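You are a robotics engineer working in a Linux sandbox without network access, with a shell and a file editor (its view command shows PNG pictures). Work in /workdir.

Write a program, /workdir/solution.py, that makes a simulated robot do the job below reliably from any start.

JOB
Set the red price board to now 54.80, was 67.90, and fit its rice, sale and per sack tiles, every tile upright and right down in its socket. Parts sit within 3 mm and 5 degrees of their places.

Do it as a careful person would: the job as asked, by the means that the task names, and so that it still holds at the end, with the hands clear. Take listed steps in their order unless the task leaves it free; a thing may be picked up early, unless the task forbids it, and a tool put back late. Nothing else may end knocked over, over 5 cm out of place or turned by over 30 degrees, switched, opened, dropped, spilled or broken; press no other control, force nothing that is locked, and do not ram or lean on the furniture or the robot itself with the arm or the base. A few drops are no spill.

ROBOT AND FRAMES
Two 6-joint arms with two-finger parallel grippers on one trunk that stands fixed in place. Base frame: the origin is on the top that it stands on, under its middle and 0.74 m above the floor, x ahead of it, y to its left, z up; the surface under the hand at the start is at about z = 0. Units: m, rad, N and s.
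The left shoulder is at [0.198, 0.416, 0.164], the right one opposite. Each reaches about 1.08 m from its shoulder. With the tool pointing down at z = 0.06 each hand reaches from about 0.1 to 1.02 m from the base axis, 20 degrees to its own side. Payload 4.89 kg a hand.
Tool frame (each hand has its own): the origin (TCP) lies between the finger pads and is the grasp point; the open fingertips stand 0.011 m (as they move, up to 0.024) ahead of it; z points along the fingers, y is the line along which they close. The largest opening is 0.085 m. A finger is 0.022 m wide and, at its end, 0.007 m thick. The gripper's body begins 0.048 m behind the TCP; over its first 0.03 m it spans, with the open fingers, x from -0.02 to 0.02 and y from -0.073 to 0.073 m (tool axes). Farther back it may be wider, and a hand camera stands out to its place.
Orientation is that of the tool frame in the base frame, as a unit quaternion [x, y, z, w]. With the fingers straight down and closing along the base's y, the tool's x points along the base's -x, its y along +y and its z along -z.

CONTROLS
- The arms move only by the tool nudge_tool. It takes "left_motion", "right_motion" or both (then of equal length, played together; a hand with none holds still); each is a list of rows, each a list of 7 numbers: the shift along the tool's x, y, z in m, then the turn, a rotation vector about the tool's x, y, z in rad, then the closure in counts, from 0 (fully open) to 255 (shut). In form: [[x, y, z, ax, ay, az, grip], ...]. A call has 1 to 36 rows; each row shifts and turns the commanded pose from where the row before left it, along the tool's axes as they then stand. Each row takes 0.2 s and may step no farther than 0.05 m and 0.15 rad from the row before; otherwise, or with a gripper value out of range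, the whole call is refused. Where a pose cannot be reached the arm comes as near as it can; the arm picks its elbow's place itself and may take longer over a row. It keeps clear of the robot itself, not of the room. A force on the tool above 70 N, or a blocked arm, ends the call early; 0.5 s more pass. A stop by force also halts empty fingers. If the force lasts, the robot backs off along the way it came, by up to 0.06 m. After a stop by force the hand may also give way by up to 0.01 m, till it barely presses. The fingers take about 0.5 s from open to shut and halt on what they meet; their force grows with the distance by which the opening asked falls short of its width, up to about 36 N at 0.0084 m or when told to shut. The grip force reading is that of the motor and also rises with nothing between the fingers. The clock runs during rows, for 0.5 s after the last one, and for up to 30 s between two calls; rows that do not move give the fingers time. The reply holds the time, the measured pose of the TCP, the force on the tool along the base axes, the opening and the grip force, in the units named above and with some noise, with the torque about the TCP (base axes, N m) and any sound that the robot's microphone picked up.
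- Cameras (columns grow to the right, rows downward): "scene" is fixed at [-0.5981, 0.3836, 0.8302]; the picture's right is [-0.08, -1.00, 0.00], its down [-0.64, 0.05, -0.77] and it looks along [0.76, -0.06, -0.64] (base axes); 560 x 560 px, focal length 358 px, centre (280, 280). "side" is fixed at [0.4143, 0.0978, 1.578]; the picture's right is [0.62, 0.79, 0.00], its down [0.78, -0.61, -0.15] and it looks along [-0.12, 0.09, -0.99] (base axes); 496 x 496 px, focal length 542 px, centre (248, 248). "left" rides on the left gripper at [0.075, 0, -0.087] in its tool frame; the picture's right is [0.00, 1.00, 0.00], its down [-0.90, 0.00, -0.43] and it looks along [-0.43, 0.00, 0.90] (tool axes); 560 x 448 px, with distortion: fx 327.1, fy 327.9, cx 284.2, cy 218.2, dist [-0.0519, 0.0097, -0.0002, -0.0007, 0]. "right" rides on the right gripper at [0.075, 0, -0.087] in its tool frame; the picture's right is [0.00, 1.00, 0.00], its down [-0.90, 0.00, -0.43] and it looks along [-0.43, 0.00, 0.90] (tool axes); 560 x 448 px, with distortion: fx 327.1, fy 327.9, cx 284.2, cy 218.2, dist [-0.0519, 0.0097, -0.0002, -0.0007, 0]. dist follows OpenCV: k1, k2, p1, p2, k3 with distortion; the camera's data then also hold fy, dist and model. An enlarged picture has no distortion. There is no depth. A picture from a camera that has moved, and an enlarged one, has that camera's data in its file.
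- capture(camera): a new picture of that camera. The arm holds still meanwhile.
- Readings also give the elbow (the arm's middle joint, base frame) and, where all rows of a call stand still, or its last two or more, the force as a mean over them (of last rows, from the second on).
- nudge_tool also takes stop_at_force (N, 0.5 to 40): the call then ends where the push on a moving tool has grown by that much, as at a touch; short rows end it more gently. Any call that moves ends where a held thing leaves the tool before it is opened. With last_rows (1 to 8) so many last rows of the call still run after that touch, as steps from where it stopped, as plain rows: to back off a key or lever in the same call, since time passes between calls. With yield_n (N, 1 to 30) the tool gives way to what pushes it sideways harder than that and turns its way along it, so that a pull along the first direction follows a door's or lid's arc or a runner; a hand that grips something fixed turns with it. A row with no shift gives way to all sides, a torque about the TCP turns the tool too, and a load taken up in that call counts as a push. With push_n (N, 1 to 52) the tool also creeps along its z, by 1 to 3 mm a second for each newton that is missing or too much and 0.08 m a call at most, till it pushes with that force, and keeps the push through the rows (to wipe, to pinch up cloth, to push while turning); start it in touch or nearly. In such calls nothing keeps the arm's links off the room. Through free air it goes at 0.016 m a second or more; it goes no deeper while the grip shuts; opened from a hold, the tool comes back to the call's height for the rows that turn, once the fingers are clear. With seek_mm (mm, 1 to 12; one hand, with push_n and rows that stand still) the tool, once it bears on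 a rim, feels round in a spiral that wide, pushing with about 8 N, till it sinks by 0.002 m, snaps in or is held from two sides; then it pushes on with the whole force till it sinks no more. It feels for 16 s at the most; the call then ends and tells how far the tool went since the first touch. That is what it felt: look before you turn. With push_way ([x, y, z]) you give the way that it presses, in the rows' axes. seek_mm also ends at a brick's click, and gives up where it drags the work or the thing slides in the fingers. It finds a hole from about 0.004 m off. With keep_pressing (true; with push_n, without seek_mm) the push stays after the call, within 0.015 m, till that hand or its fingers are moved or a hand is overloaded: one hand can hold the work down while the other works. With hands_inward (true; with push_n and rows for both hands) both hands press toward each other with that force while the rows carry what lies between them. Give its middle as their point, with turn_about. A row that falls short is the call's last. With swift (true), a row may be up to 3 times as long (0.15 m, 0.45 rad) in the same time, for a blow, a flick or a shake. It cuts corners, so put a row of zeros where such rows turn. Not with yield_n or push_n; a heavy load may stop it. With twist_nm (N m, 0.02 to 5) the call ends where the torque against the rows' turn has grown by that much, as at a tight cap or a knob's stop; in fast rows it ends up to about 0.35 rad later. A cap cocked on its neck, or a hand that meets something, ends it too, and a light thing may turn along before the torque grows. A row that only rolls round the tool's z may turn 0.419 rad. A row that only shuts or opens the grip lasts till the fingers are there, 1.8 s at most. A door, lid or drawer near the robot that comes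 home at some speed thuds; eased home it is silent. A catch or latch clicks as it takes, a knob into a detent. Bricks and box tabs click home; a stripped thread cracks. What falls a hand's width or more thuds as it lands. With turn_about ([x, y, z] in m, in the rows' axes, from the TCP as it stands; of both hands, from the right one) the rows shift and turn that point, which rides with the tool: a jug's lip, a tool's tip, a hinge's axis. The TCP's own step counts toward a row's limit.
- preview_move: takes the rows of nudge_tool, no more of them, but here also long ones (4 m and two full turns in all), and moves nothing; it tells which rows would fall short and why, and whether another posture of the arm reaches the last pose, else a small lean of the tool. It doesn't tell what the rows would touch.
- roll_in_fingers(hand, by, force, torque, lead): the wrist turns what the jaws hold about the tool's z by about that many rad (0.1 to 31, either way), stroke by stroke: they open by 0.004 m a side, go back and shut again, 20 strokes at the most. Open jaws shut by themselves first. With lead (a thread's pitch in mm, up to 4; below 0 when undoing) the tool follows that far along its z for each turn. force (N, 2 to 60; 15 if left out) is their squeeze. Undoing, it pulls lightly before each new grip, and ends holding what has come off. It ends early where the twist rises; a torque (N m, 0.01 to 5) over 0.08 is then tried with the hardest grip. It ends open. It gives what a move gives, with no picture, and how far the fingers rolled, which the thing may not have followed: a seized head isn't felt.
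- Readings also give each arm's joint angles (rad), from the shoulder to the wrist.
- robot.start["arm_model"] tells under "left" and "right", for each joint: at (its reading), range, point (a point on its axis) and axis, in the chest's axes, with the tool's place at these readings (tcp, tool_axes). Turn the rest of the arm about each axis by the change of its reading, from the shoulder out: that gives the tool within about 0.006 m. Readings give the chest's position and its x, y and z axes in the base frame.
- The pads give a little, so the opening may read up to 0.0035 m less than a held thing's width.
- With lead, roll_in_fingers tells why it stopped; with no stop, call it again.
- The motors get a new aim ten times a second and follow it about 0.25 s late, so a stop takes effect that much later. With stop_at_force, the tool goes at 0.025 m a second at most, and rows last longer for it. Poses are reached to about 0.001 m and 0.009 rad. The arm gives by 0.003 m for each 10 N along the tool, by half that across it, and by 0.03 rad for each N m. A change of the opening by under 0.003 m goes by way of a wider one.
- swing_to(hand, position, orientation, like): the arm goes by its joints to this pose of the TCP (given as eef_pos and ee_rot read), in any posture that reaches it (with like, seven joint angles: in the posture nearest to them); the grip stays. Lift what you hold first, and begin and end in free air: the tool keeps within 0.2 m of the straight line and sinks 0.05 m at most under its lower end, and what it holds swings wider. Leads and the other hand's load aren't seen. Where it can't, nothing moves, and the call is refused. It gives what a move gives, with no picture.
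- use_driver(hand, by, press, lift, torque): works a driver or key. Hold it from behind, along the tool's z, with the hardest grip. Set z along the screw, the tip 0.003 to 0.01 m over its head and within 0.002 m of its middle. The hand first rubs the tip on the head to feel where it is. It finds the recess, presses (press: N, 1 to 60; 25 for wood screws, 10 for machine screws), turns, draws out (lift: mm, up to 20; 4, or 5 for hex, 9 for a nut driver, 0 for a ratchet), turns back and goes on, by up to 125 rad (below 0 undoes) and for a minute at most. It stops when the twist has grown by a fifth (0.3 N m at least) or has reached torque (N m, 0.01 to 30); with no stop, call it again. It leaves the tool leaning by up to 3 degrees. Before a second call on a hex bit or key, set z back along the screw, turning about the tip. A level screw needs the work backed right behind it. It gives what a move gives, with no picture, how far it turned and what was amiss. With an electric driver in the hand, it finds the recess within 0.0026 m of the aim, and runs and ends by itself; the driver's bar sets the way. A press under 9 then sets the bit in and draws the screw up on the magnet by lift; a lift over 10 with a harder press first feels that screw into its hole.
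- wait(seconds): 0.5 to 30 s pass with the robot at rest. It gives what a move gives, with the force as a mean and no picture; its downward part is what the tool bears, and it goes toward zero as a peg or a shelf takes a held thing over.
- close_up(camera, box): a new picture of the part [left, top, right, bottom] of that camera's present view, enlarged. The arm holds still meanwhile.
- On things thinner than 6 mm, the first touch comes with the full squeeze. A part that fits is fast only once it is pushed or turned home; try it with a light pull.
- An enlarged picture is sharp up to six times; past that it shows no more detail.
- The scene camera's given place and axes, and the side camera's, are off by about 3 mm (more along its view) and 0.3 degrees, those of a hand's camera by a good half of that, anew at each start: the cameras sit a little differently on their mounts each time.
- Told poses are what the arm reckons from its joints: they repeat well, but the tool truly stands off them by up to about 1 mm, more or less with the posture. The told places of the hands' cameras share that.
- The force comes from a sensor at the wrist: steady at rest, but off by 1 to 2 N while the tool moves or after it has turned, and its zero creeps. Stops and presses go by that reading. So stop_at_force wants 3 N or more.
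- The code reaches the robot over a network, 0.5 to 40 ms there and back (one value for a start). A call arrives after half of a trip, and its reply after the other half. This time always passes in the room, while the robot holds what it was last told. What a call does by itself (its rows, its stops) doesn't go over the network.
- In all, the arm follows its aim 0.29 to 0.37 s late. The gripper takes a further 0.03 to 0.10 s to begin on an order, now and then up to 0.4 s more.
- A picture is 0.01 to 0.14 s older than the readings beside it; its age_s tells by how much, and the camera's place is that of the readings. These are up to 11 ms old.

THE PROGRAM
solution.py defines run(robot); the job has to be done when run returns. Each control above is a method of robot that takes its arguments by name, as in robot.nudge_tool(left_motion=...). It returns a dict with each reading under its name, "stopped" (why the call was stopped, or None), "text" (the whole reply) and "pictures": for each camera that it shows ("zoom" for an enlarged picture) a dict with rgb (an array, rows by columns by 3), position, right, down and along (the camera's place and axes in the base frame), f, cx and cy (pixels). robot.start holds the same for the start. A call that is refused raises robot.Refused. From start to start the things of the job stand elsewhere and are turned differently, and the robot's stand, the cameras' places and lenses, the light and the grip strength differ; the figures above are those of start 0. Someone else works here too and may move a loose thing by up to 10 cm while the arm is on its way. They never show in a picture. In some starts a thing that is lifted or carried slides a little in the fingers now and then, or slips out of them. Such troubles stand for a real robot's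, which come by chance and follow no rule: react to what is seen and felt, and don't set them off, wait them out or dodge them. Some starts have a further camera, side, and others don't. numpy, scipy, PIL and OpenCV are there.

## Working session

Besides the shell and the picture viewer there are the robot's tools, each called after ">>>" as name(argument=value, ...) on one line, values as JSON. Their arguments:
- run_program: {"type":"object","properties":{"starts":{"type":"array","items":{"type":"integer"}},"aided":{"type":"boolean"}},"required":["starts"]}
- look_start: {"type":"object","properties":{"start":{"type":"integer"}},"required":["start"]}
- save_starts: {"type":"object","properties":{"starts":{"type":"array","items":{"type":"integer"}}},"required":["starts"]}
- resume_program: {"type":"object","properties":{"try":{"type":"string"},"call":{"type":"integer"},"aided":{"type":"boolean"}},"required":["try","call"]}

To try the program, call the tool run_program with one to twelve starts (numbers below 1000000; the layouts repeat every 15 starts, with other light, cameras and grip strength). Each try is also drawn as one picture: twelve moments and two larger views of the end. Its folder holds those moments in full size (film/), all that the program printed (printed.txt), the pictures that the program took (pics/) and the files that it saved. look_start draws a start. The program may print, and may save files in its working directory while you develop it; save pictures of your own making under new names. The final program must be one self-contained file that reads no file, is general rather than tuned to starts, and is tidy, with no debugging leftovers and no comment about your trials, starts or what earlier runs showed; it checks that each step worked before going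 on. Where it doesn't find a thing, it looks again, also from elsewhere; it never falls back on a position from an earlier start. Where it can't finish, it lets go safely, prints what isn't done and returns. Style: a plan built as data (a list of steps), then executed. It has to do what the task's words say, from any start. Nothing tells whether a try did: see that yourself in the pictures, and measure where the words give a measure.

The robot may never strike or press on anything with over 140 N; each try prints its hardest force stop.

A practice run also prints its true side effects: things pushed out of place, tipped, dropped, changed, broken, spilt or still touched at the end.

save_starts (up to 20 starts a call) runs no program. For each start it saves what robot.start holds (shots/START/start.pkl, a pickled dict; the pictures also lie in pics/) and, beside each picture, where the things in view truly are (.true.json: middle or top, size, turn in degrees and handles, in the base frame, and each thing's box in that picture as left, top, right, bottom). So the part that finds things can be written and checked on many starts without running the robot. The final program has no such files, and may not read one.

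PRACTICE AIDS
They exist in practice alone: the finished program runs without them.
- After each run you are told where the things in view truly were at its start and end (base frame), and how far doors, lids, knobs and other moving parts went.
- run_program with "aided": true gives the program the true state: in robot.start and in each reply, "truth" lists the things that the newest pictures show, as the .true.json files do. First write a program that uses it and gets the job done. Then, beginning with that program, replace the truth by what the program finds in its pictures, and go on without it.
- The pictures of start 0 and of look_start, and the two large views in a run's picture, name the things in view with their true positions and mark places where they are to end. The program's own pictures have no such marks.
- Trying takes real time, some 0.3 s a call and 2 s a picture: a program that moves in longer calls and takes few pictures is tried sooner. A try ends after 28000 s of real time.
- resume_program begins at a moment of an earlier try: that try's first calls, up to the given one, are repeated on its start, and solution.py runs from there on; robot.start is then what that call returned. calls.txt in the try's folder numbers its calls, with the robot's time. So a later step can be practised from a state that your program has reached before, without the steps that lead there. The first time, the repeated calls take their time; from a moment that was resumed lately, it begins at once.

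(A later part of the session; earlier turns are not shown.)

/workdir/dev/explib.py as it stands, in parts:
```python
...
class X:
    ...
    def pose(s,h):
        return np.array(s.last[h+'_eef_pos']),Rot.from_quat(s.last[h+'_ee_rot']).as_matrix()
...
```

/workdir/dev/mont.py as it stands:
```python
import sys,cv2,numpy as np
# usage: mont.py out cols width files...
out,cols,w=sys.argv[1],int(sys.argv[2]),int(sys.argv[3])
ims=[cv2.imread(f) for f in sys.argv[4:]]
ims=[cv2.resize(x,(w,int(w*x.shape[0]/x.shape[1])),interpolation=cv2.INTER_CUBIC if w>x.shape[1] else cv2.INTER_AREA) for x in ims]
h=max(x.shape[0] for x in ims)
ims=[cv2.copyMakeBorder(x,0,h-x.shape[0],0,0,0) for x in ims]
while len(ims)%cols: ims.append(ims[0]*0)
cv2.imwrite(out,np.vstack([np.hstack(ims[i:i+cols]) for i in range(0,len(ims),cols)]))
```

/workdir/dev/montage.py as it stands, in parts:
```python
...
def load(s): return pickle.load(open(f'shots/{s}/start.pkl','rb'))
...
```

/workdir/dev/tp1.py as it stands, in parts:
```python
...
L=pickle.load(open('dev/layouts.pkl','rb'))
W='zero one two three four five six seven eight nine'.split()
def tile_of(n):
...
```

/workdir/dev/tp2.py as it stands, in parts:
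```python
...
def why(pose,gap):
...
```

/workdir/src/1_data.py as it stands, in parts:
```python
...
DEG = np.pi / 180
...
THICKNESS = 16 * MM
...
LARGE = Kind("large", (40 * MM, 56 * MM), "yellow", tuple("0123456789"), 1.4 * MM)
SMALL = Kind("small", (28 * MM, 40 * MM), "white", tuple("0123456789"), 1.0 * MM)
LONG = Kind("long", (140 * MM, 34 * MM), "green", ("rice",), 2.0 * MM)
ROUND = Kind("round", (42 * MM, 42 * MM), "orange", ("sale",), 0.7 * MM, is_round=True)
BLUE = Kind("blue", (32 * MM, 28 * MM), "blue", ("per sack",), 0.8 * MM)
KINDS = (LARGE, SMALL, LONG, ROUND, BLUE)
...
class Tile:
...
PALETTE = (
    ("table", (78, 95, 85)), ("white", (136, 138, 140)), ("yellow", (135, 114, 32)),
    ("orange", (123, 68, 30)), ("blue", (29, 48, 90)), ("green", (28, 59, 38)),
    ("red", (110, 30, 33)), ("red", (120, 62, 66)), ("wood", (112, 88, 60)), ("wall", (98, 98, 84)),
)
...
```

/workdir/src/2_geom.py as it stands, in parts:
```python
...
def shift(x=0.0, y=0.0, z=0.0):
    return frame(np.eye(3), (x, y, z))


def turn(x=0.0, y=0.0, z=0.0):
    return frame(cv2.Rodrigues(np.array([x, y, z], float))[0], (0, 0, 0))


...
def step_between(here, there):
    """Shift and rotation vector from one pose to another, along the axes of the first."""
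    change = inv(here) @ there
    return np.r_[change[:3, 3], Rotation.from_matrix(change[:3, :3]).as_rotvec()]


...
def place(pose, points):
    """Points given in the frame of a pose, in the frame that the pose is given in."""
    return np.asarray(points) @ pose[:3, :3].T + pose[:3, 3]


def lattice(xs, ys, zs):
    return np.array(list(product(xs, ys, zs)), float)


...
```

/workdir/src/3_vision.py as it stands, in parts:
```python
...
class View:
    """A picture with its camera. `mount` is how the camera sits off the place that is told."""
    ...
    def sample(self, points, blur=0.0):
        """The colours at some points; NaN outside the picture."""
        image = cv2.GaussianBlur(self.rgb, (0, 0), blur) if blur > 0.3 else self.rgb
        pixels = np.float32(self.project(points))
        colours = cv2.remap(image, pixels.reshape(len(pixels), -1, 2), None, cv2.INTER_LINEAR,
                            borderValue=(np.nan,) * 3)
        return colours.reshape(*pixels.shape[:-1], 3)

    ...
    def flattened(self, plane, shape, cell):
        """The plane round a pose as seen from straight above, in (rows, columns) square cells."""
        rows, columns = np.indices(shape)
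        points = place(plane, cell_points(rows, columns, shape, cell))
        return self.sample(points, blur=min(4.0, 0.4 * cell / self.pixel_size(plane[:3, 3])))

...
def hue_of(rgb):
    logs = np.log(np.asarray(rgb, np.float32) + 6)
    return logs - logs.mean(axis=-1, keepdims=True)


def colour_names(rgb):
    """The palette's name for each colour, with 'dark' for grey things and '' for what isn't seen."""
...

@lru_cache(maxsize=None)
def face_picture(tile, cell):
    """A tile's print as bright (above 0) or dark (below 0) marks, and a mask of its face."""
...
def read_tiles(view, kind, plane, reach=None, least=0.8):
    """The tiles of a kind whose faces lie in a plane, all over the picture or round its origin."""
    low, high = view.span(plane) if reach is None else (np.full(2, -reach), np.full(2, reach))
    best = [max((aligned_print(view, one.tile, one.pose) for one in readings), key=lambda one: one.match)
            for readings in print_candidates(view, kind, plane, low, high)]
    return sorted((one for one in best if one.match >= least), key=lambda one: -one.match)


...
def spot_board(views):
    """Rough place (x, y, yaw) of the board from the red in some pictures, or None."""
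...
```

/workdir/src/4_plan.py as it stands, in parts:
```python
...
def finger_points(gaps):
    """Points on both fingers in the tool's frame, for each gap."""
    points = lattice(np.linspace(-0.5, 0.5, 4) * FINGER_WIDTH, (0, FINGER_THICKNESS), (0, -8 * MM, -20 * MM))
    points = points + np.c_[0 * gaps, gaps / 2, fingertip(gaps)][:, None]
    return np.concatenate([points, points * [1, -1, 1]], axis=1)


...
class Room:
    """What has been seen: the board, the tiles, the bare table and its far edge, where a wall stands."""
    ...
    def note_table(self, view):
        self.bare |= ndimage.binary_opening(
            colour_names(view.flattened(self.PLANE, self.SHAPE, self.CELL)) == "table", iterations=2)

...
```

>>> run_program(starts=[8,22,36,49], aided=true)

```text
start 8: the program ran to its end; ended at 49 s after 101 calls; force stops 0; side effects: none; picture: runs/008_start8/film.png
truly, at the start (base frame, m): large five tile middle [0.376, 0.678, 0.009], turned -85.0 degrees; large four tile middle [0.372, 0.605, 0.009], turned 92.0 degrees; large eight tile middle [0.039, 0.633, 0.009], turned 28.0 degrees; large zero tile middle [0.389, 0.813, 0.009], turned 76.0 degrees; small six tile middle [0.315, 0.118, 0.009], turned -108.0 degrees; small seven tile middle [0.089, 0.314, 0.009], turned -129.0 degrees; small nine tile middle [0.085, 0.159, 0.009], turned 179.0 degrees; small zero tile middle [0.245, 0.12, 0.009], turned 110.0 degrees; rice name tile middle [0.461, 0.672, 0.008], turned -78.0 degrees; per sack tile middle [0.387, 0.065, 0.008], turned -30.0 degrees; round sale tile middle [0.454, 0.2, 0.008], turned 121.0 degrees; large three tile middle [0.21, 0.78, 0.009], turned -100.0 degrees; long tongue middle [0.37,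 -0.045, 0.006], turned -90.0 degrees; small two tile middle [0.275, 0.055, 0.009], turned -65.0 degrees; large six tile middle [0.21, 0.695, 0.009], turned -102.0 degrees; small one tile middle [0.275, 0.2, 0.009], turned -98.0 degrees
truly, at the end (base frame, m): large five tile middle [0.376, 0.678, 0.009], turned -85.0 degrees; large four tile middle [0.372, 0.605, 0.009], turned 92.0 degrees; large eight tile middle [0.039, 0.633, 0.009], turned 28.0 degrees; large zero tile middle [0.389, 0.813, 0.009], turned 76.0 degrees; small six tile middle [0.315, 0.118, 0.009], turned -108.0 degrees; small seven tile middle [0.089, 0.314, 0.009], turned -129.0 degrees; small nine tile middle [0.085, 0.159, 0.009], turned 179.0 degrees; small zero tile middle [0.245, 0.12, 0.009], turned 110.0 degrees; rice name tile middle [0.461, 0.672, 0.008], turned -78.0 degrees; per sack tile middle [0.387, 0.065, 0.008], turned -30.0 degrees; round sale tile middle [0.454, 0.2, 0.008], turned 121.0 degrees; small one tile middle [0.275, 0.2, 0.009], turned -98.0 degrees; small two tile middle [0.275, 0.055, 0.009], turned -65.0 degrees; price board middle [0.292, 0.4, 0.047], turned -90.0 degrees; clamp knob middle [0.22, -0.09, 0.014], turned -90.0 degrees; long tongue middle [0.37, -0.045, 0.006], turned -90.0 degrees

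start 22: the program ran to its end; ended at 19 s after 12 calls; force stops 0; side effects: none; picture: runs/008_start22/film.png
truly, at the start (base frame, m): large five tile middle [0.362, 0.786, 0.009], turned -45.0 degrees; large four tile middle [0.335, 0.692, 0.009], turned -97.0 degrees; large eight tile middle [0.218, 0.703, 0.009], turned -7.0 degrees; large zero tile middle [0.361, 0.941, 0.009], turned -82.0 degrees; small six tile middle [0.368, 0.314, 0.009], turned -88.0 degrees; small seven tile middle [0.179, 0.27, 0.009], turned -139.0 degrees; small nine tile middle [0.136, 0.137, 0.009], turned -87.0 degrees; small zero tile middle [0.138, 0.199, 0.009], turned -56.0 degrees; rice name tile middle [0.527, 0.815, 0.008], turned -53.0 degrees; per sack tile middle [0.437, 0.193, 0.008], turned -161.0 degrees; round sale tile middle [0.464, 0.296, 0.008], turned 143.0 degrees; large three tile middle [0.21, 0.88, 0.009], turned -100.0 degrees; long tongue middle [0.37, 0.055, 0.006], turned -90.0 degrees; large six tile middle [0.21, 0.795, 0.009], turned -102.0 degrees; short tongue middle [0.365, -0.03, 0.006], turned -90.0 degrees; small two tile middle [0.275, 0.155, 0.009], turned -65.0 degrees
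truly, at the end (base frame, m): large five tile middle [0.362, 0.786, 0.009], turned -45.0 degrees; large four tile middle [0.335, 0.692, 0.009], turned -97.0 degrees; large eight tile middle [0.218, 0.703, 0.009], turned -7.0 degrees; large zero tile middle [0.361, 0.941, 0.009], turned -82.0 degrees; small six tile middle [0.368, 0.314, 0.009], turned -88.0 degrees; small seven tile middle [0.179, 0.27, 0.009], turned -139.0 degrees; small nine tile middle [0.136, 0.137, 0.009], turned -87.0 degrees; small zero tile middle [0.138, 0.199, 0.009], turned -56.0 degrees; rice name tile middle [0.527, 0.815, 0.008], turned -53.0 degrees; per sack tile middle [0.437, 0.193, 0.008], turned -161.0 degrees; round sale tile middle [0.464, 0.296, 0.008], turned 143.0 degrees; small two tile middle [0.275, 0.155, 0.009], turned -65.0 degrees; clamp knob middle [0.22, 0.01, 0.014], turned -90.0 degrees; small one tile middle [0.275, 0.3, 0.009], turned -98.0 degrees; long tongue middle [0.37, 0.055, 0.006], turned -90.0 degrees; short tongue middle [0.365, -0.03, 0.006], turned -90.0 degrees

start 36: the program ran to its end; ended at 19 s after 12 calls; force stops 0; side effects: none; picture: runs/008_start36/film.png
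truly, at the start (base frame, m): large five tile middle [0.303, 0.72, 0.009], turned 149.0 degrees; large four tile middle [0.342, 0.595, 0.009], turned 15.0 degrees; large eight tile middle [0.157, 0.623, 0.009], turned -175.0 degrees; large zero tile middle [0.321, 0.817, 0.009], turned -167.0 degrees; small six tile middle [0.356, 0.18, 0.009], turned -70.0 degrees; small seven tile middle [0.133, 0.278, 0.009], turned 22.0 degrees; small nine tile middle [0.101, 0.088, 0.009], turned 132.0 degrees; small zero tile middle [0.166, 0.163, 0.009], turned 89.0 degrees; rice name tile middle [0.442, 0.637, 0.008], turned 111.0 degrees; per sack tile middle [0.441, 0.168, 0.008], turned -171.0 degrees; round sale tile middle [0.507, 0.349, 0.008], turned -21.0 degrees; large three tile middle [0.21, 0.78, 0.009], turned -100.0 degrees; large six tile middle [0.21, 0.695, 0.009], turned -102.0 degrees; long tongue middle [0.37, -0.045, 0.006], turned -90.0 degrees; small two tile middle [0.275, 0.055, 0.009], turned -65.0 degrees; small one tile middle [0.275, 0.2, 0.009], turned -98.0 degrees
truly, at the end (base frame, m): large five tile middle [0.303, 0.72, 0.009], turned 149.0 degrees; large four tile middle [0.342, 0.595, 0.009], turned 15.0 degrees; large eight tile middle [0.157, 0.623, 0.009], turned -175.0 degrees; large zero tile middle [0.321, 0.817, 0.009], turned -167.0 degrees; small six tile middle [0.356, 0.18, 0.009], turned -70.0 degrees; small seven tile middle [0.133, 0.278, 0.009], turned 22.0 degrees; small nine tile middle [0.101, 0.088, 0.009], turned 132.0 degrees; small zero tile middle [0.166, 0.163, 0.009], turned 89.0 degrees; rice name tile middle [0.442, 0.637, 0.008], turned 111.0 degrees; per sack tile middle [0.441, 0.168, 0.008], turned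 -171.0 degrees; round sale tile middle [0.507, 0.349, 0.008], turned -21.0 degrees; small one tile middle [0.275, 0.2, 0.009], turned -98.0 degrees; small two tile middle [0.275, 0.055, 0.009], turned -65.0 degrees; clamp knob middle [0.22, -0.09, 0.014], turned -90.0 degrees; price board middle [0.292, 0.4, 0.047], turned -90.0 degrees; long tongue middle [0.37, -0.045, 0.006], turned -90.0 degrees

start 49: the program ran to its end; ended at 19 s after 12 calls; force stops 0; side effects: none; picture: runs/008_start49/film.png
truly, at the start (base frame, m): large five tile middle [0.321, 0.78, 0.009], turned -55.0 degrees; large four tile middle [0.283, 0.7, 0.009], turned -175.0 degrees; large eight tile middle [0.136, 0.642, 0.009], turned -92.0 degrees; large zero tile middle [0.426, 0.757, 0.009], turned -92.0 degrees; small six tile middle [0.261, 0.236, 0.009], turned -69.0 degrees; small seven tile middle [0.078, 0.288, 0.009], turned 76.0 degrees; small nine tile middle [0.15, 0.111, 0.009], turned -40.0 degrees; small zero tile middle [0.156, 0.307, 0.009], turned -42.0 degrees; rice name tile middle [0.496, 0.681, 0.008], turned 177.0 degrees; per sack tile middle [0.499, 0.312, 0.008], turned -122.0 degrees; round sale tile middle [0.38, 0.299, 0.008], turned -45.0 degrees; long tongue middle [0.37, 0.055, 0.006], turned -90.0 degrees; short tongue middle [0.365, -0.03, 0.006], turned -90.0 degrees; small two tile middle [0.275, 0.155, 0.009], turned -65.0 degrees; large three tile middle [0.21, 0.88, 0.009], turned -100.0 degrees; large six tile middle [0.21, 0.795, 0.009], turned -102.0 degrees
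truly, at the end (base frame, m): large five tile middle [0.321, 0.78, 0.009], turned -55.0 degrees; large four tile middle [0.283, 0.7, 0.009], turned -175.0 degrees; large eight tile middle [0.136, 0.642, 0.009], turned -92.0 degrees; large zero tile middle [0.426, 0.757, 0.009], turned -92.0 degrees; small six tile middle [0.261, 0.236, 0.009], turned -69.0 degrees; small seven tile middle [0.078, 0.288, 0.009], turned 76.0 degrees; small nine tile middle [0.15, 0.111, 0.009], turned -40.0 degrees; small zero tile middle [0.156, 0.307, 0.009], turned -42.0 degrees; rice name tile middle [0.496, 0.681, 0.008], turned 177.0 degrees; per sack tile middle [0.499, 0.312, 0.008], turned -122.0 degrees; round sale tile middle [0.38, 0.299, 0.008], turned -45.0 degrees; small two tile middle [0.275, 0.155, 0.009], turned -65.0 degrees; clamp knob middle [0.22, 0.01, 0.014], turned -90.0 degrees; small one tile middle [0.275, 0.3, 0.009], turned -98.0 degrees; long tongue middle [0.37, 0.055, 0.006], turned -90.0 degrees; short tongue middle [0.365, -0.03, 0.006], turned -90.0 degrees
```

```bash
cd /workdir && python dev/mont.py view/a.png 5 400 $(for s in 8 22 36 49; do ls runs/008_start$s/pics/0*_left.png | grep -v 000_; done)
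cat > dev/tp3.py <<'EOF'
exec(open('dev/tp2.py').read().split("\nif __name__")[0])
for angle,lean,off,w,tool,a,b in pickle.load(open('runs/008_start8/res.pkl','rb')):
    pts=place(tool,finger_points(np.array([w+.008]))[0])
    print(angle,lean,off,'OK' if 'every row' in a else '--','OK' if 'every row' in b else '--','rmin',round(np.hypot(pts[:,0]-.06,pts[:,1]-.42).min()*1e3),why(tool,w+.008),'|',why(shift(z=.06)@tool,w+.008))
EOF
python dev/tp3.py
```

```text
0 -15 0 -- -- rmin 77 foot-f1:-9,base-fo:-40,sh-gb:-28,up-gb:-12,q3=2.91 | base-f1:1,sh-kn:-51,up-kn:-16
0 -15 -0.008 -- -- rmin 72 foot-f1:-15,base-fo:-39,sh-gb:-39,up-gb:-22,q3=2.91 | foot-f1:21,base-f1:-5,sh-kn:-60,up-kn:-17
0 -15 0.008 -- -- rmin 82 foot-f1:-3,base-fo:-39,sh-gb:-18,up-w1:-9,q3=2.91 | base-f1:8,sh-kn:-43,up-kn:-14
0 -15 -0.014 -- -- rmin 68 foot-f1:-20,base-fo:-36,sh-gb:-48,up-gb:-31,q3=2.91 | foot-f1:18,base-f1:-10,sh-kn:-66,up-gb:-20
0 -15 0.014 -- -- rmin 87 foot-f1:2,base-fo:-37,sh-gb:-11,up-w1:-7,q3=2.91 | base-f1:13,sh-kn:-37,up-kn:-11
0 -30 0 -- -- rmin 76 foot-f1:-3,base-fo:-18,sh-w1:9,up-w1:10,q3=2.86 | base-f1:9,sh-kn:-3
0 -30 -0.008 -- -- rmin 71 foot-f1:-10,base-fo:-25,sh-w1:2,up-w1:3,q3=2.88 | base-f1:2,sh-kn:-10,up-kn:21
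0 -30 0.008 -- -- rmin 81 foot-f1:3,base-fo:-10,sh-w1:16,up-w1:17,q3=2.84 | base-f1:16,sh-kn:4
0 -30 -0.014 -- -- rmin 67 foot-f1:-14,base-fo:-31,sh-w1:-3,up-w1:-2,q3=2.90 | foot-f1:21,base-f1:-3,sh-kn:-15,up-kn:19
0 -30 0.014 -- -- rmin 86 foot-f1:8,base-fo:-4,sh-w1:22,up-w1:22,q3=2.83 | base-f1:21,sh-kn:9
0 -45 0 -- -- rmin 76 foot-f1:1,base-f1:17 | base-f1:15
0 -45 -0.008 -- -- rmin 71 foot-f1:-5,base-f1:10 | base-f1:8,sh-kn:19
0 -45 0.008 -- -- rmin 81 foot-f1:8 | base-f1:22
0 -45 -0.014 -- -- rmin 67 foot-f1:-10,base-f1:5 | foot-f1:22,base-f1:3,sh-kn:14
0 -45 0.014 -- -- rmin 85 foot-f1:13 | ok
180 15 0 -- -- rmin 77 foot-f2:-9,base-fo:-40,sh-gb:-28,up-gb:-12,q3=2.91 | base-f2:1,sh-kn:-51,up-kn:-16
180 15 -0.008 -- -- rmin 82 foot-f2:-3,base-fo:-39,sh-gb:-18,up-w1:-9,q3=2.91 | base-cam:8,sh-kn:-43,up-kn:-14
180 15 0.008 -- -- rmin 72 foot-f2:-15,base-fo:-39,sh-gb:-39,up-gb:-22,q3=2.91 | foot-f2:21,base-f2:-5,sh-kn:-60,up-kn:-17
180 15 -0.014 -- -- rmin 87 foot-f2:2,base-fo:-37,sh-gb:-11,up-w1:-7,q3=2.91 | base-cam:9,sh-kn:-37,up-kn:-11
180 15 0.014 -- -- rmin 68 foot-f2:-20,base-fo:-36,sh-gb:-48,up-gb:-31,q3=2.91 | foot-f2:18,base-f2:-10,sh-kn:-66,up-gb:-20
180 30 0 -- -- rmin 76 foot-f2:-3,base-fo:-18,sh-w1:9,up-w1:10,q3=2.86 | base-f2:9,sh-kn:-3
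180 30 -0.008 -- -- rmin 81 foot-f2:3,base-fo:-10,sh-w1:16,up-w1:17,q3=2.84 | base-f2:16,sh-kn:4
180 30 0.008 -- -- rmin 71 foot-f2:-10,base-fo:-25,sh-w1:2,up-w1:3,q3=2.88 | base-f2:2,sh-kn:-10,up-kn:21
180 30 -0.014 -- -- rmin 86 foot-f2:8,base-fo:-4,sh-w1:22,up-w1:22,q3=2.83 | base-f2:21,sh-kn:9
180 30 0.014 -- -- rmin 67 foot-f2:-14,base-fo:-31,sh-w1:-3,up-w1:-2,q3=2.90 | foot-f2:21,base-f2:-3,sh-kn:-15,up-kn:19
180 45 0 -- -- rmin 76 foot-f2:1,base-f2:17 | base-f2:15
180 45 -0.008 -- -- rmin 81 foot-f2:8 | base-f2:22
180 45 0.008 -- -- rmin 71 foot-f2:-5,base-f2:10 | base-f2:8,sh-kn:19
180 45 -0.014 -- -- rmin 85 foot-f2:13 | ok
180 45 0.014 -- -- rmin 67 foot-f2:-10,base-f2:5 | foot-f2:22,base-f2:3,sh-kn:14
270 30 0 -- -- rmin 84 foot-f1:12,base-cam:10,sh-cam:-35,up-cam:-1 | base-cam:18,sh-cam:-12,up-f2:12
270 30 -0.008 -- -- rmin 91 foot-f1:20,base-cam:16,sh-cam:-26,up-cam:4 | base-cam:24,sh-cam:-6,up-cam:20
270 30 0.008 -- -- rmin 77 foot-f1:5,base-cam:4,sh-cam:-43,up-cam:-5 | base-cam:13,sh-cam:-18,up-f2:3
270 30 -0.014 -- -- rmin 96 base-cam:21,sh-cam:-19,up-cam:8 | sh-cam:-1,up-cam:23
270 30 0.014 -- -- rmin 72 foot-f1:-0,base-cam:-0,sh-cam:-50,up-cam:-8 | base-cam:9,sh-cam:-21,up-f2:-4
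270 45 0 -- -- rmin 83 foot-f1:18,sh-cam:6 | sh-cam:20
270 45 -0.008 OK -- rmin 91 sh-cam:15 | ok
270 45 0.008 -- -- rmin 76 foot-f1:11,sh-cam:-2,up-cam:22 | sh-cam:13
270 45 -0.014 OK OK rmin 96 sh-cam:21 | ok
270 45 0.014 -- -- rmin 71 foot-f1:5,base-f1:21,sh-cam:-8,up-cam:17 | base-f1:19,sh-cam:8,up-f2:21
```

View /workdir/view/a.png

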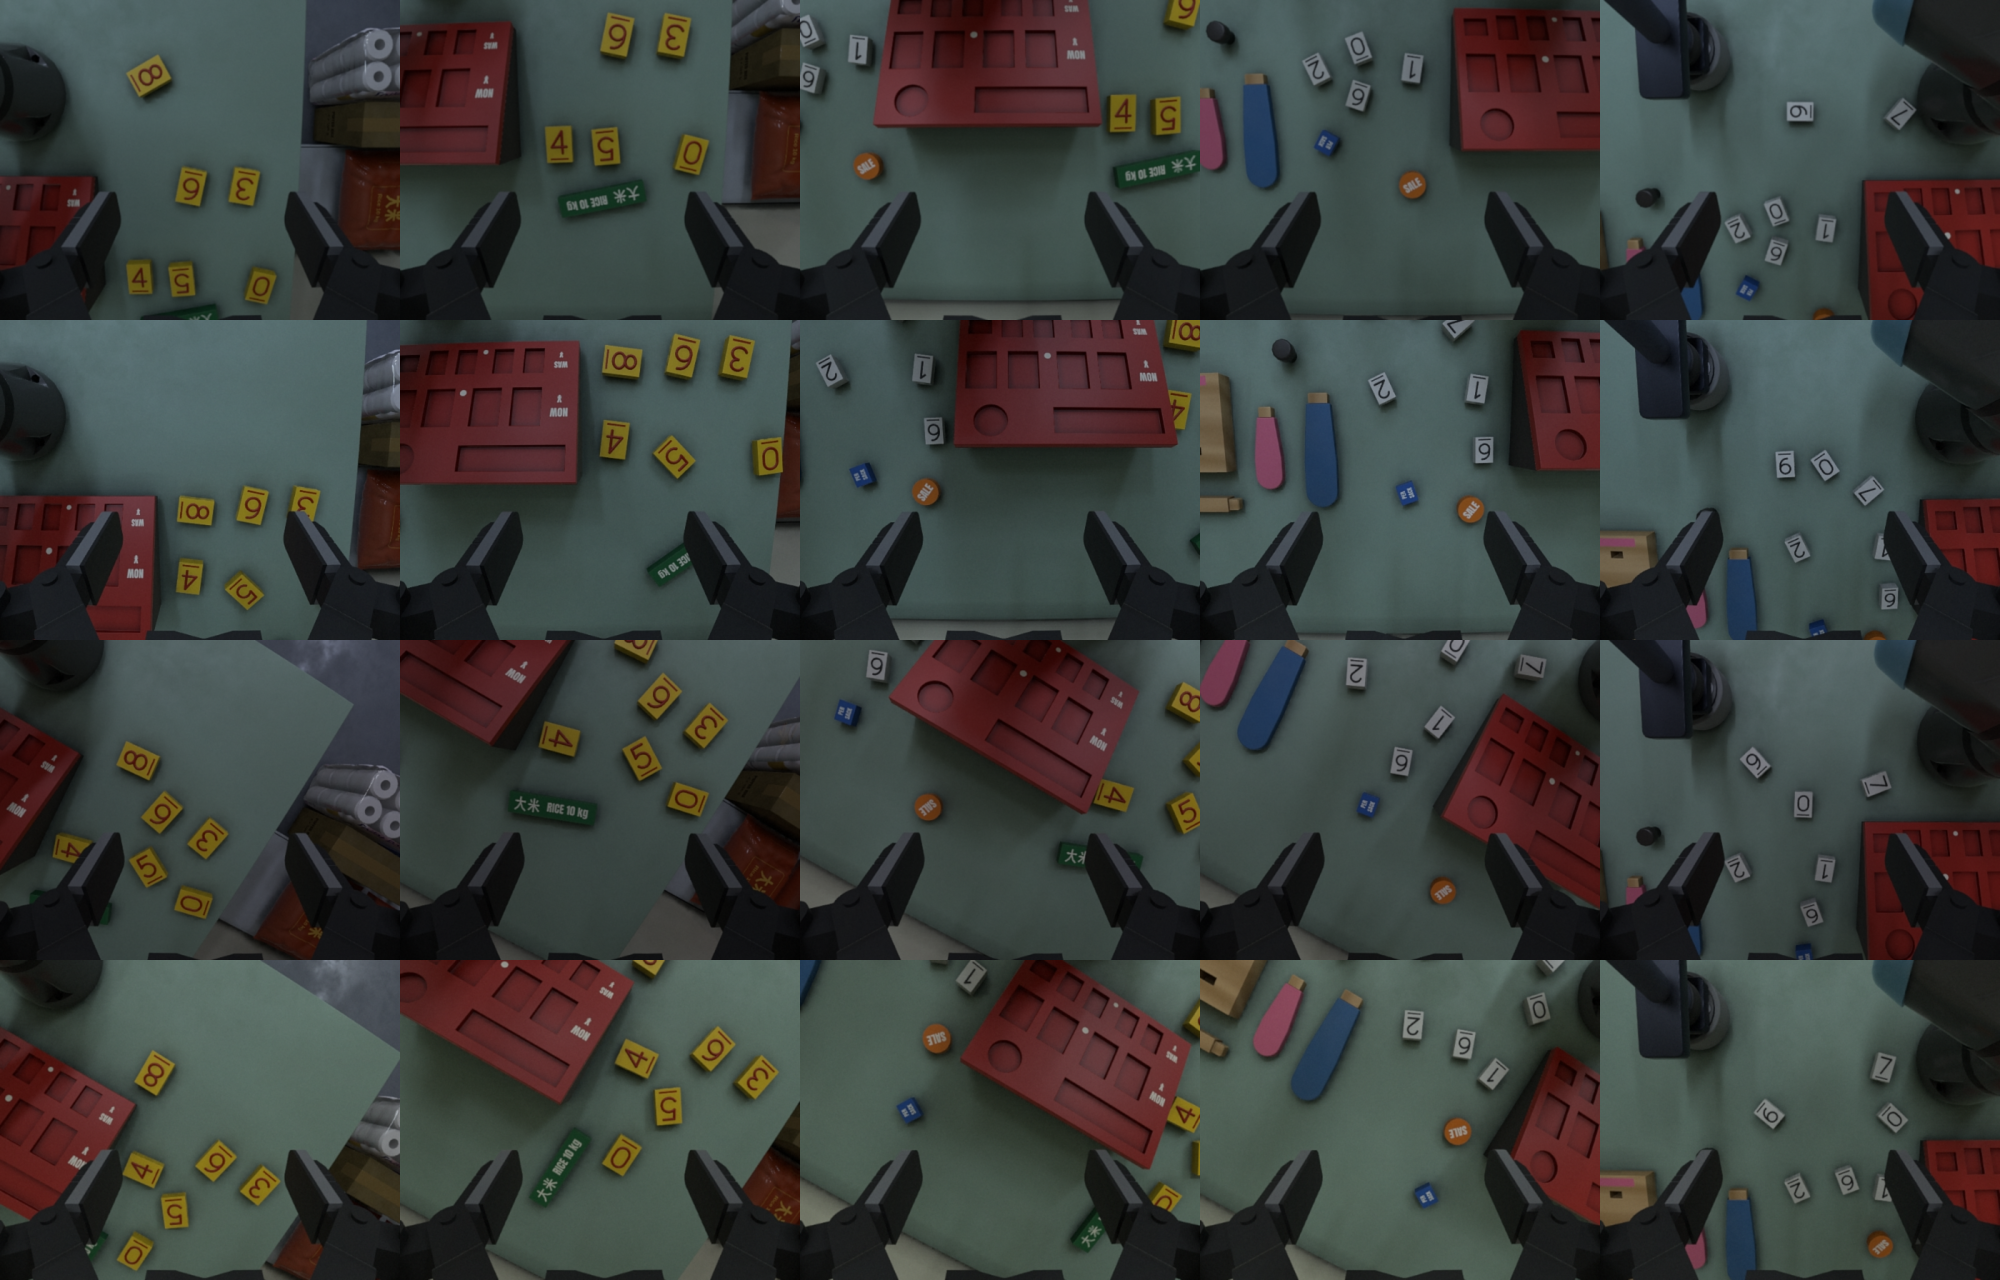

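```bash
cd /workdir && cat runs/008_start22/pics/004_left.json; echo; ls runs/008_start22/pics; cat > dev/common.py <<'EOF'
import pickle,time,glob,sys,json,os
exec(''.join(open(f).read() for f in sorted(glob.glob('/workdir/src/*.py'))))
np.set_printoptions(linewidth=200,suppress=True,precision=2)
L=pickle.load(open('/workdir/dev/layouts.pkl','rb'));I=np.eye(4);one=np.ones(3)
W='zero one two three four five six seven eight nine'.split()
def tile_of(n):
    w=n.split()
    if w[0] in('large','small'): return Tile(LARGE if w[0]=='large' else SMALL,str(W.index(w[1])))
    return {'rice':Tile(LONG,'rice'),'per':Tile(BLUE,'per sack'),'round':Tile(ROUND,'sale')}[w[0]]
def dyof(k): return 0.1 if k%15 in (2,3,4,5,7,9,14) else 0
def truth(k):
    dy=dyof(k);T={n:(t['centre'],t['yaw']) for n,t in L[k%15].items() if 'tile' in n}
    for n,c,y in (('large three tile',[.21,.78+dy],-100),('large six tile',[.21,.695+dy],-102),('small one tile',[.275,.2+dy],-98),('small two tile',[.275,.055+dy],-65)): T[n]=(c,y)
    return {tile_of(n):shift(*c[:2],THICKNESS)@turn(z=y*DEG) for n,(c,y) in T.items()}
def pic(f):
    d=json.load(open(f[:-4]+'.json'));d=d.get('camera',d) if isinstance(d.get('camera'),dict) else d;d['rgb']=cv2.imread(f)[...,::-1];return d
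def err(a,b): return step_between(a,b)*np.repeat([1e3,1/DEG],3)
def save(f,rgb): cv2.imwrite(f,np.uint8(np.clip(np.nan_to_num(rgb),0,255))[...,::-1])
EOF
cat > dev/tv2.py <<'EOF'
exec(open('dev/common.py').read())
maps=[]
for d in sorted(glob.glob(sys.argv[1])):
    s=int(d.split('start')[1]);T=truth(s);fs=sorted(glob.glob(d+'/pics/*_left.png'))[1:6];room=Room()
    V=[View(pic(f),I,one) for f in fs]
    pts=lattice(np.arange(0,.55,.01),np.arange(0,.8,.01),(0,))
    print(s,[np.nanmedian(v.sample(pts),axis=0).round() for v in V])
    bal=np.array(PALETTE[0][1])/np.nanmedian(np.vstack([v.sample(pts) for v in V]),axis=0)
    V=[View(pic(f),I,bal) for f in fs];t=time.time();print(spot_board(V)*[1e3,1e3,1/DEG],time.time()-t)
    got={};bad=[];t=time.time()
    for v in V:
        room.note_table(v)
        for k in KINDS:
            for g in read_tiles(v,k,shift(z=THICKNESS),least=.6):
                e=err(T[g.tile],g.pose) if g.tile in T else np.ones(6)*99
                if norm(e[:2])<10 and abs(e[5])<10: got.setdefault(g.tile,[]).append((round(g.match*100),round(norm(e[:2]))))
                else: bad.append((str(g.tile),round(g.match,2),g.pose[:2,3].round(2).tolist()))
    print(round(time.time()-t,1),{k.kind.name[0]+k.mark:got.get(k) for k in T},'\nBAD',bad)
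    m=np.nanmedian([v.flattened(room.PLANE,room.SHAPE,room.CELL) for v in V],axis=0)*1.5
    maps.append(np.vstack([m,np.repeat(room.bare[...,None]*255,3,2)]))
save('view/a.png',cv2.resize(np.hstack(maps),None,fx=1.5,fy=1.5))
EOF
python dev/tv2.py 'runs/008_*' 2>&1 | grep -v -i warn
```

```text
000_left.json
000_left.png
000_right.json
000_right.png
000_scene.json
000_scene.png
000_side.json
000_side.png
005_left.json
005_left.png
008_left.json
008_left.png
010_left.json
010_left.png
013_left.json
013_left.png
015_left.json
015_left.png
  m=np.nanmedian([v.flattened(room.PLANE,room.SHAPE,room.CELL) for v in V],axis=0)*1.5
22 [array([68., 54., 46.], dtype=float32), array([65., 51., 50.], dtype=float32), array([63., 62., 58.], dtype=float32), array([71., 80., 83.], dtype=float32), array([61., 72., 73.], dtype=float32)]
[291.  500.5 270. ] 0.6415724754333496
1.2 {'l5': [(98, 1), (99, 1)], 'l4': [(97, 0), (97, 0)], 'l8': [(99, 1), (99, 0)], 'l0': [(99, 1)], 's6': None, 's7': None, 's9': None, 's0': None, 'lrice': None, 'bper sack': [(98, 1), (98, 0)], 'rsale': [(94, 0), (94, 1)], 'l3': [(99, 0)], 'l6': [(98, 1), (98, 0)], 's2': None, 's1': None} 
BAD [("blue 'per sack' tile", 0.69, [0.43, 0.19])]
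36 [array([57., 61., 51.], dtype=float32), array([56., 61., 53.], dtype=float32), array([62., 57., 53.], dtype=float32), array([62., 57., 55.], dtype=float32), array([57., 55., 53.], dtype=float32)]
[291. 400. 270.] 0.5949761867523193
1.6 {'l5': [(98, 1), (99, 2), (82, 2)], 'l4': [(98, 2), (98, 2)], 'l8': [(99, 1)], 'l0': [(98, 0), (99, 1)], 's6': None, 's7': None, 's9': None, 's0': None, 'lrice': [(99, 2)], 'bper sack': [(98, 1), (97, 1), (68, 3)], 'rsale': [(92, 1), (91, 1)], 's2': None, 'l3': [(99, 1), (99, 2)], 's1': None, 'l6': [(97, 1), (97, 2)]} 
BAD [("blue 'per sack' tile", 0.62, [0.39, -0.03])]
49 [array([76., 64., 46.], dtype=float32), array([73., 60., 48.], dtype=float32), array([71., 60., 55.], dtype=float32), array([73., 79., 74.], dtype=float32), array([63., 71., 65.], dtype=float32)]
[289.5 498.5 270. ] 0.5558164119720459
1.7 {'l5': [(98, 1), (98, 1)], 'l4': [(97, 2), (98, 1), (83, 1)], 'l8': [(98, 2)], 'l0': [(98, 1), (99, 1)], 's6': None, 's7': None, 's9': None, 's0': None, 'lrice': [(99, 1)], 'bper sack': [(96, 1), (96, 1)], 'rsale': [(93, 2)], 'l3': [(98, 1), (98, 1)], 'l6': [(97, 1), (97, 1)], 's2': None, 's1': None} 
BAD [("blue 'per sack' tile", 0.64, [0.4, 0.08]), ("small '1' tile", 0.71, [0.39, -0.0]), ("small '1' tile", 0.6, [0.38, -0.01])]
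8 [array([59., 65., 54.], dtype=float32), array([60., 62., 54.], dtype=float32), array([66., 67., 61.], dtype=float32), array([62., 67., 66.], dtype=float32), array([61., 65., 64.], dtype=float32)]
[289.5 400.5 270. ] 0.594689130783081
1.5 {'l5': [(97, 0), (98, 2), (97, 3)], 'l4': [(97, 1), (98, 1), (98, 2)], 'l8': None, 'l0': [(97, 1), (98, 2)], 's6': None, 's7': None, 's9': None, 's0': None, 'lrice': [(99, 1), (98, 2)], 'bper sack': [(96, 2), (95, 1)], 'rsale': [(90, 2), (91, 1)], 'l3': [(98, 1), (98, 3)], 's2': None, 'l6': [(97, 1), (97, 3)], 's1': None} 
BAD []cat: runs/008_start22/pics/004_left.json: No such file or directory
```

View /workdir/view/a.png

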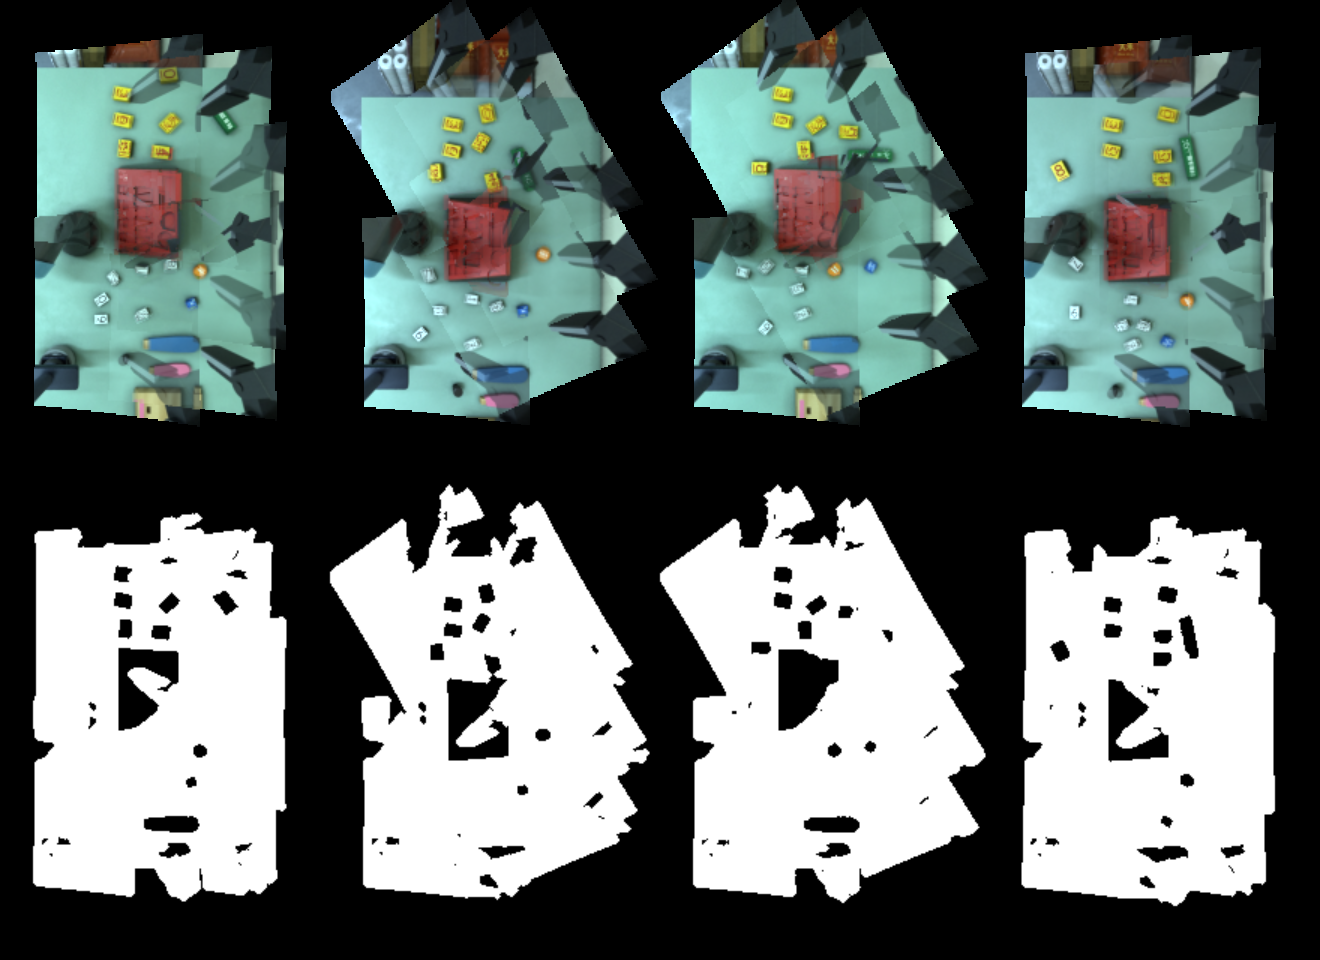

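```bash
cd /workdir && python - <<'EOF'
s=open('src/3_vision.py').read()
s=s.replace('''@lru_cache(maxsize=None)
def face_picture''','''def colour_balance(views):
    """Gains for red, green and blue that give the table its colour in the palette."""
    table = np.array(PALETTE[0][1])
    colours = np.vstack([cv2.resize(view.rgb, (70, 56), interpolation=cv2.INTER_AREA).reshape(-1, 3)
                         for view in views])
    hues = hue_of(colours)
    guesses = hues[(norm(hues - hue_of(table), axis=1) < 0.25) & (colours[:, 1] > np.median(colours[:, 1]))]
    support = max((norm(hues - guess, axis=1) < 0.04 for guess in guesses[::50]), key=colours[:, 1].dot)
    return table / np.median(colours[support], axis=0)


@lru_cache(maxsize=None)
def face_picture''')
open('src/3_vision.py','w').write(s)
s=open('dev/tv2.py').read()
s=s.replace("print(s,[np.nanmedian(v.sample(pts),axis=0).round() for v in V])","print(s,[(PALETTE[0][1]/colour_balance([v])).round() for v in V])").replace("bal=np.array(PALETTE[0][1])/np.nanmedian(np.vstack([v.sample(pts) for v in V]),axis=0)","bal=colour_balance(V)")
s=s.replace("maps=[]","maps=[];cls=[]").replace("    maps.append","    C={**dict(PALETTE),'dark':(0,0,0),'':(0,0,0),'wall':(120,0,120)};cls.append(np.hstack([cv2.resize(sum((colour_names(v.rgb)==n)[...,None]*np.float32(c) for n,c in C.items())*1.8,(400,320)) for v in V]))\n    maps.append")
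s+="save('view/b.png',np.vstack(cls))\n"
open('dev/tv2.py','w').write(s)
EOF
python dev/tv2.py 'runs/008_*' 2>&1 | grep -v -i -e warn -e nanmed
```

```text
22 [array([ 79., 100., 100.]), array([65., 82., 79.]), array([61., 77., 75.]), array([73., 92., 90.]), array([69., 88., 88.])]
[289.5 500.5 270. ] 0.8664414882659912
3.3 {'l5': [(98, 1), (99, 1)], 'l4': [(97, 0), (97, 0)], 'l8': [(99, 1), (99, 0)], 'l0': [(99, 1)], 's6': [(95, 1), (96, 0), (96, 1)], 's7': [(98, 0)], 's9': [(97, 1)], 's0': [(98, 1)], 'lrice': None, 'bper sack': [(98, 1), (98, 0)], 'rsale': [(94, 0), (94, 1)], 'l3': [(99, 0)], 'l6': [(98, 1), (98, 0)], 's2': [(99, 1), (99, 0), (98, 0)], 's1': [(97, 0), (98, 0)]} 
BAD [("blue 'per sack' tile", 0.69, [0.43, 0.19])]
36 [array([68., 81., 79.]), array([55., 66., 62.]), array([61., 73., 69.]), array([63., 75., 72.]), array([66., 79., 77.])]
[291. 400. 270.] 0.7008383274078369
3.2 {'l5': [(98, 1), (99, 2), (82, 2)], 'l4': [(98, 2), (98, 2)], 'l8': [(99, 1)], 'l0': [(98, 0), (99, 1)], 's6': [(97, 2), (97, 2), (96, 0)], 's7': [(97, 3), (96, 1)], 's9': [(97, 1)], 's0': [(98, 1)], 'lrice': [(99, 2)], 'bper sack': [(98, 1), (97, 1), (68, 3)], 'rsale': [(92, 1), (92, 1)], 's2': [(98, 2), (98, 1)], 'l3': [(99, 1), (99, 2)], 's1': [(98, 2), (97, 1)], 'l6': [(97, 1), (97, 2)]} 
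BAD [("small '1' tile", 0.63, [0.33, 0.91]), ("small '1' tile", 0.62, [0.33, 0.88]), ("small '1' tile", 0.66, [0.47, 0.88]), ("blue 'per sack' tile", 0.62, [0.39, -0.03])]
49 [array([ 83., 101.,  92.]), array([72., 87., 77.]), array([71., 86., 76.]), array([78., 93., 83.]), array([72., 87., 79.])]
[288. 499. 270.] 0.7679789066314697
3.7 {'l5': [(98, 1), (98, 1)], 'l4': [(97, 2), (98, 1), (83, 1)], 'l8': [(98, 2)], 'l0': [(98, 1), (99, 1)], 's6': [(97, 1), (96, 1)], 's7': [(98, 0)], 's9': [(96, 2)], 's0': [(93, 1), (98, 1)], 'lrice': [(99, 1)], 'bper sack': [(96, 1), (96, 1)], 'rsale': [(93, 2), (93, 1), (89, 1)], 'l3': [(98, 1), (98, 1)], 'l6': [(97, 1), (97, 1)], 's2': [(98, 2), (97, 1)], 's1': [(96, 2), (97, 1)]} 
BAD [("blue 'per sack' tile", 0.64, [0.4, 0.08])]
8 [array([70., 89., 87.]), array([60., 76., 72.]), array([65., 81., 78.]), array([62., 78., 75.]), array([71., 89., 88.])]
[289.5 399.  271. ] 0.5820119380950928
3.1 {'l5': [(97, 0), (98, 2), (97, 3)], 'l4': [(97, 1), (98, 1), (98, 2)], 'l8': [(98, 3)], 'l0': [(97, 1), (98, 2)], 's6': [(91, 4), (96, 2), (95, 1)], 's7': [(97, 2)], 's9': [(96, 2)], 's0': [(98, 2), (96, 1)], 'lrice': [(99, 1), (98, 2)], 'bper sack': [(96, 2), (95, 1)], 'rsale': [(90, 2), (91, 1)], 'l3': [(98, 1), (98, 3)], 's2': [(97, 3), (97, 1)], 'l6': [(97, 1), (97, 3)], 's1': [(96, 4), (97, 3), (96, 1)]} 
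BAD []
```

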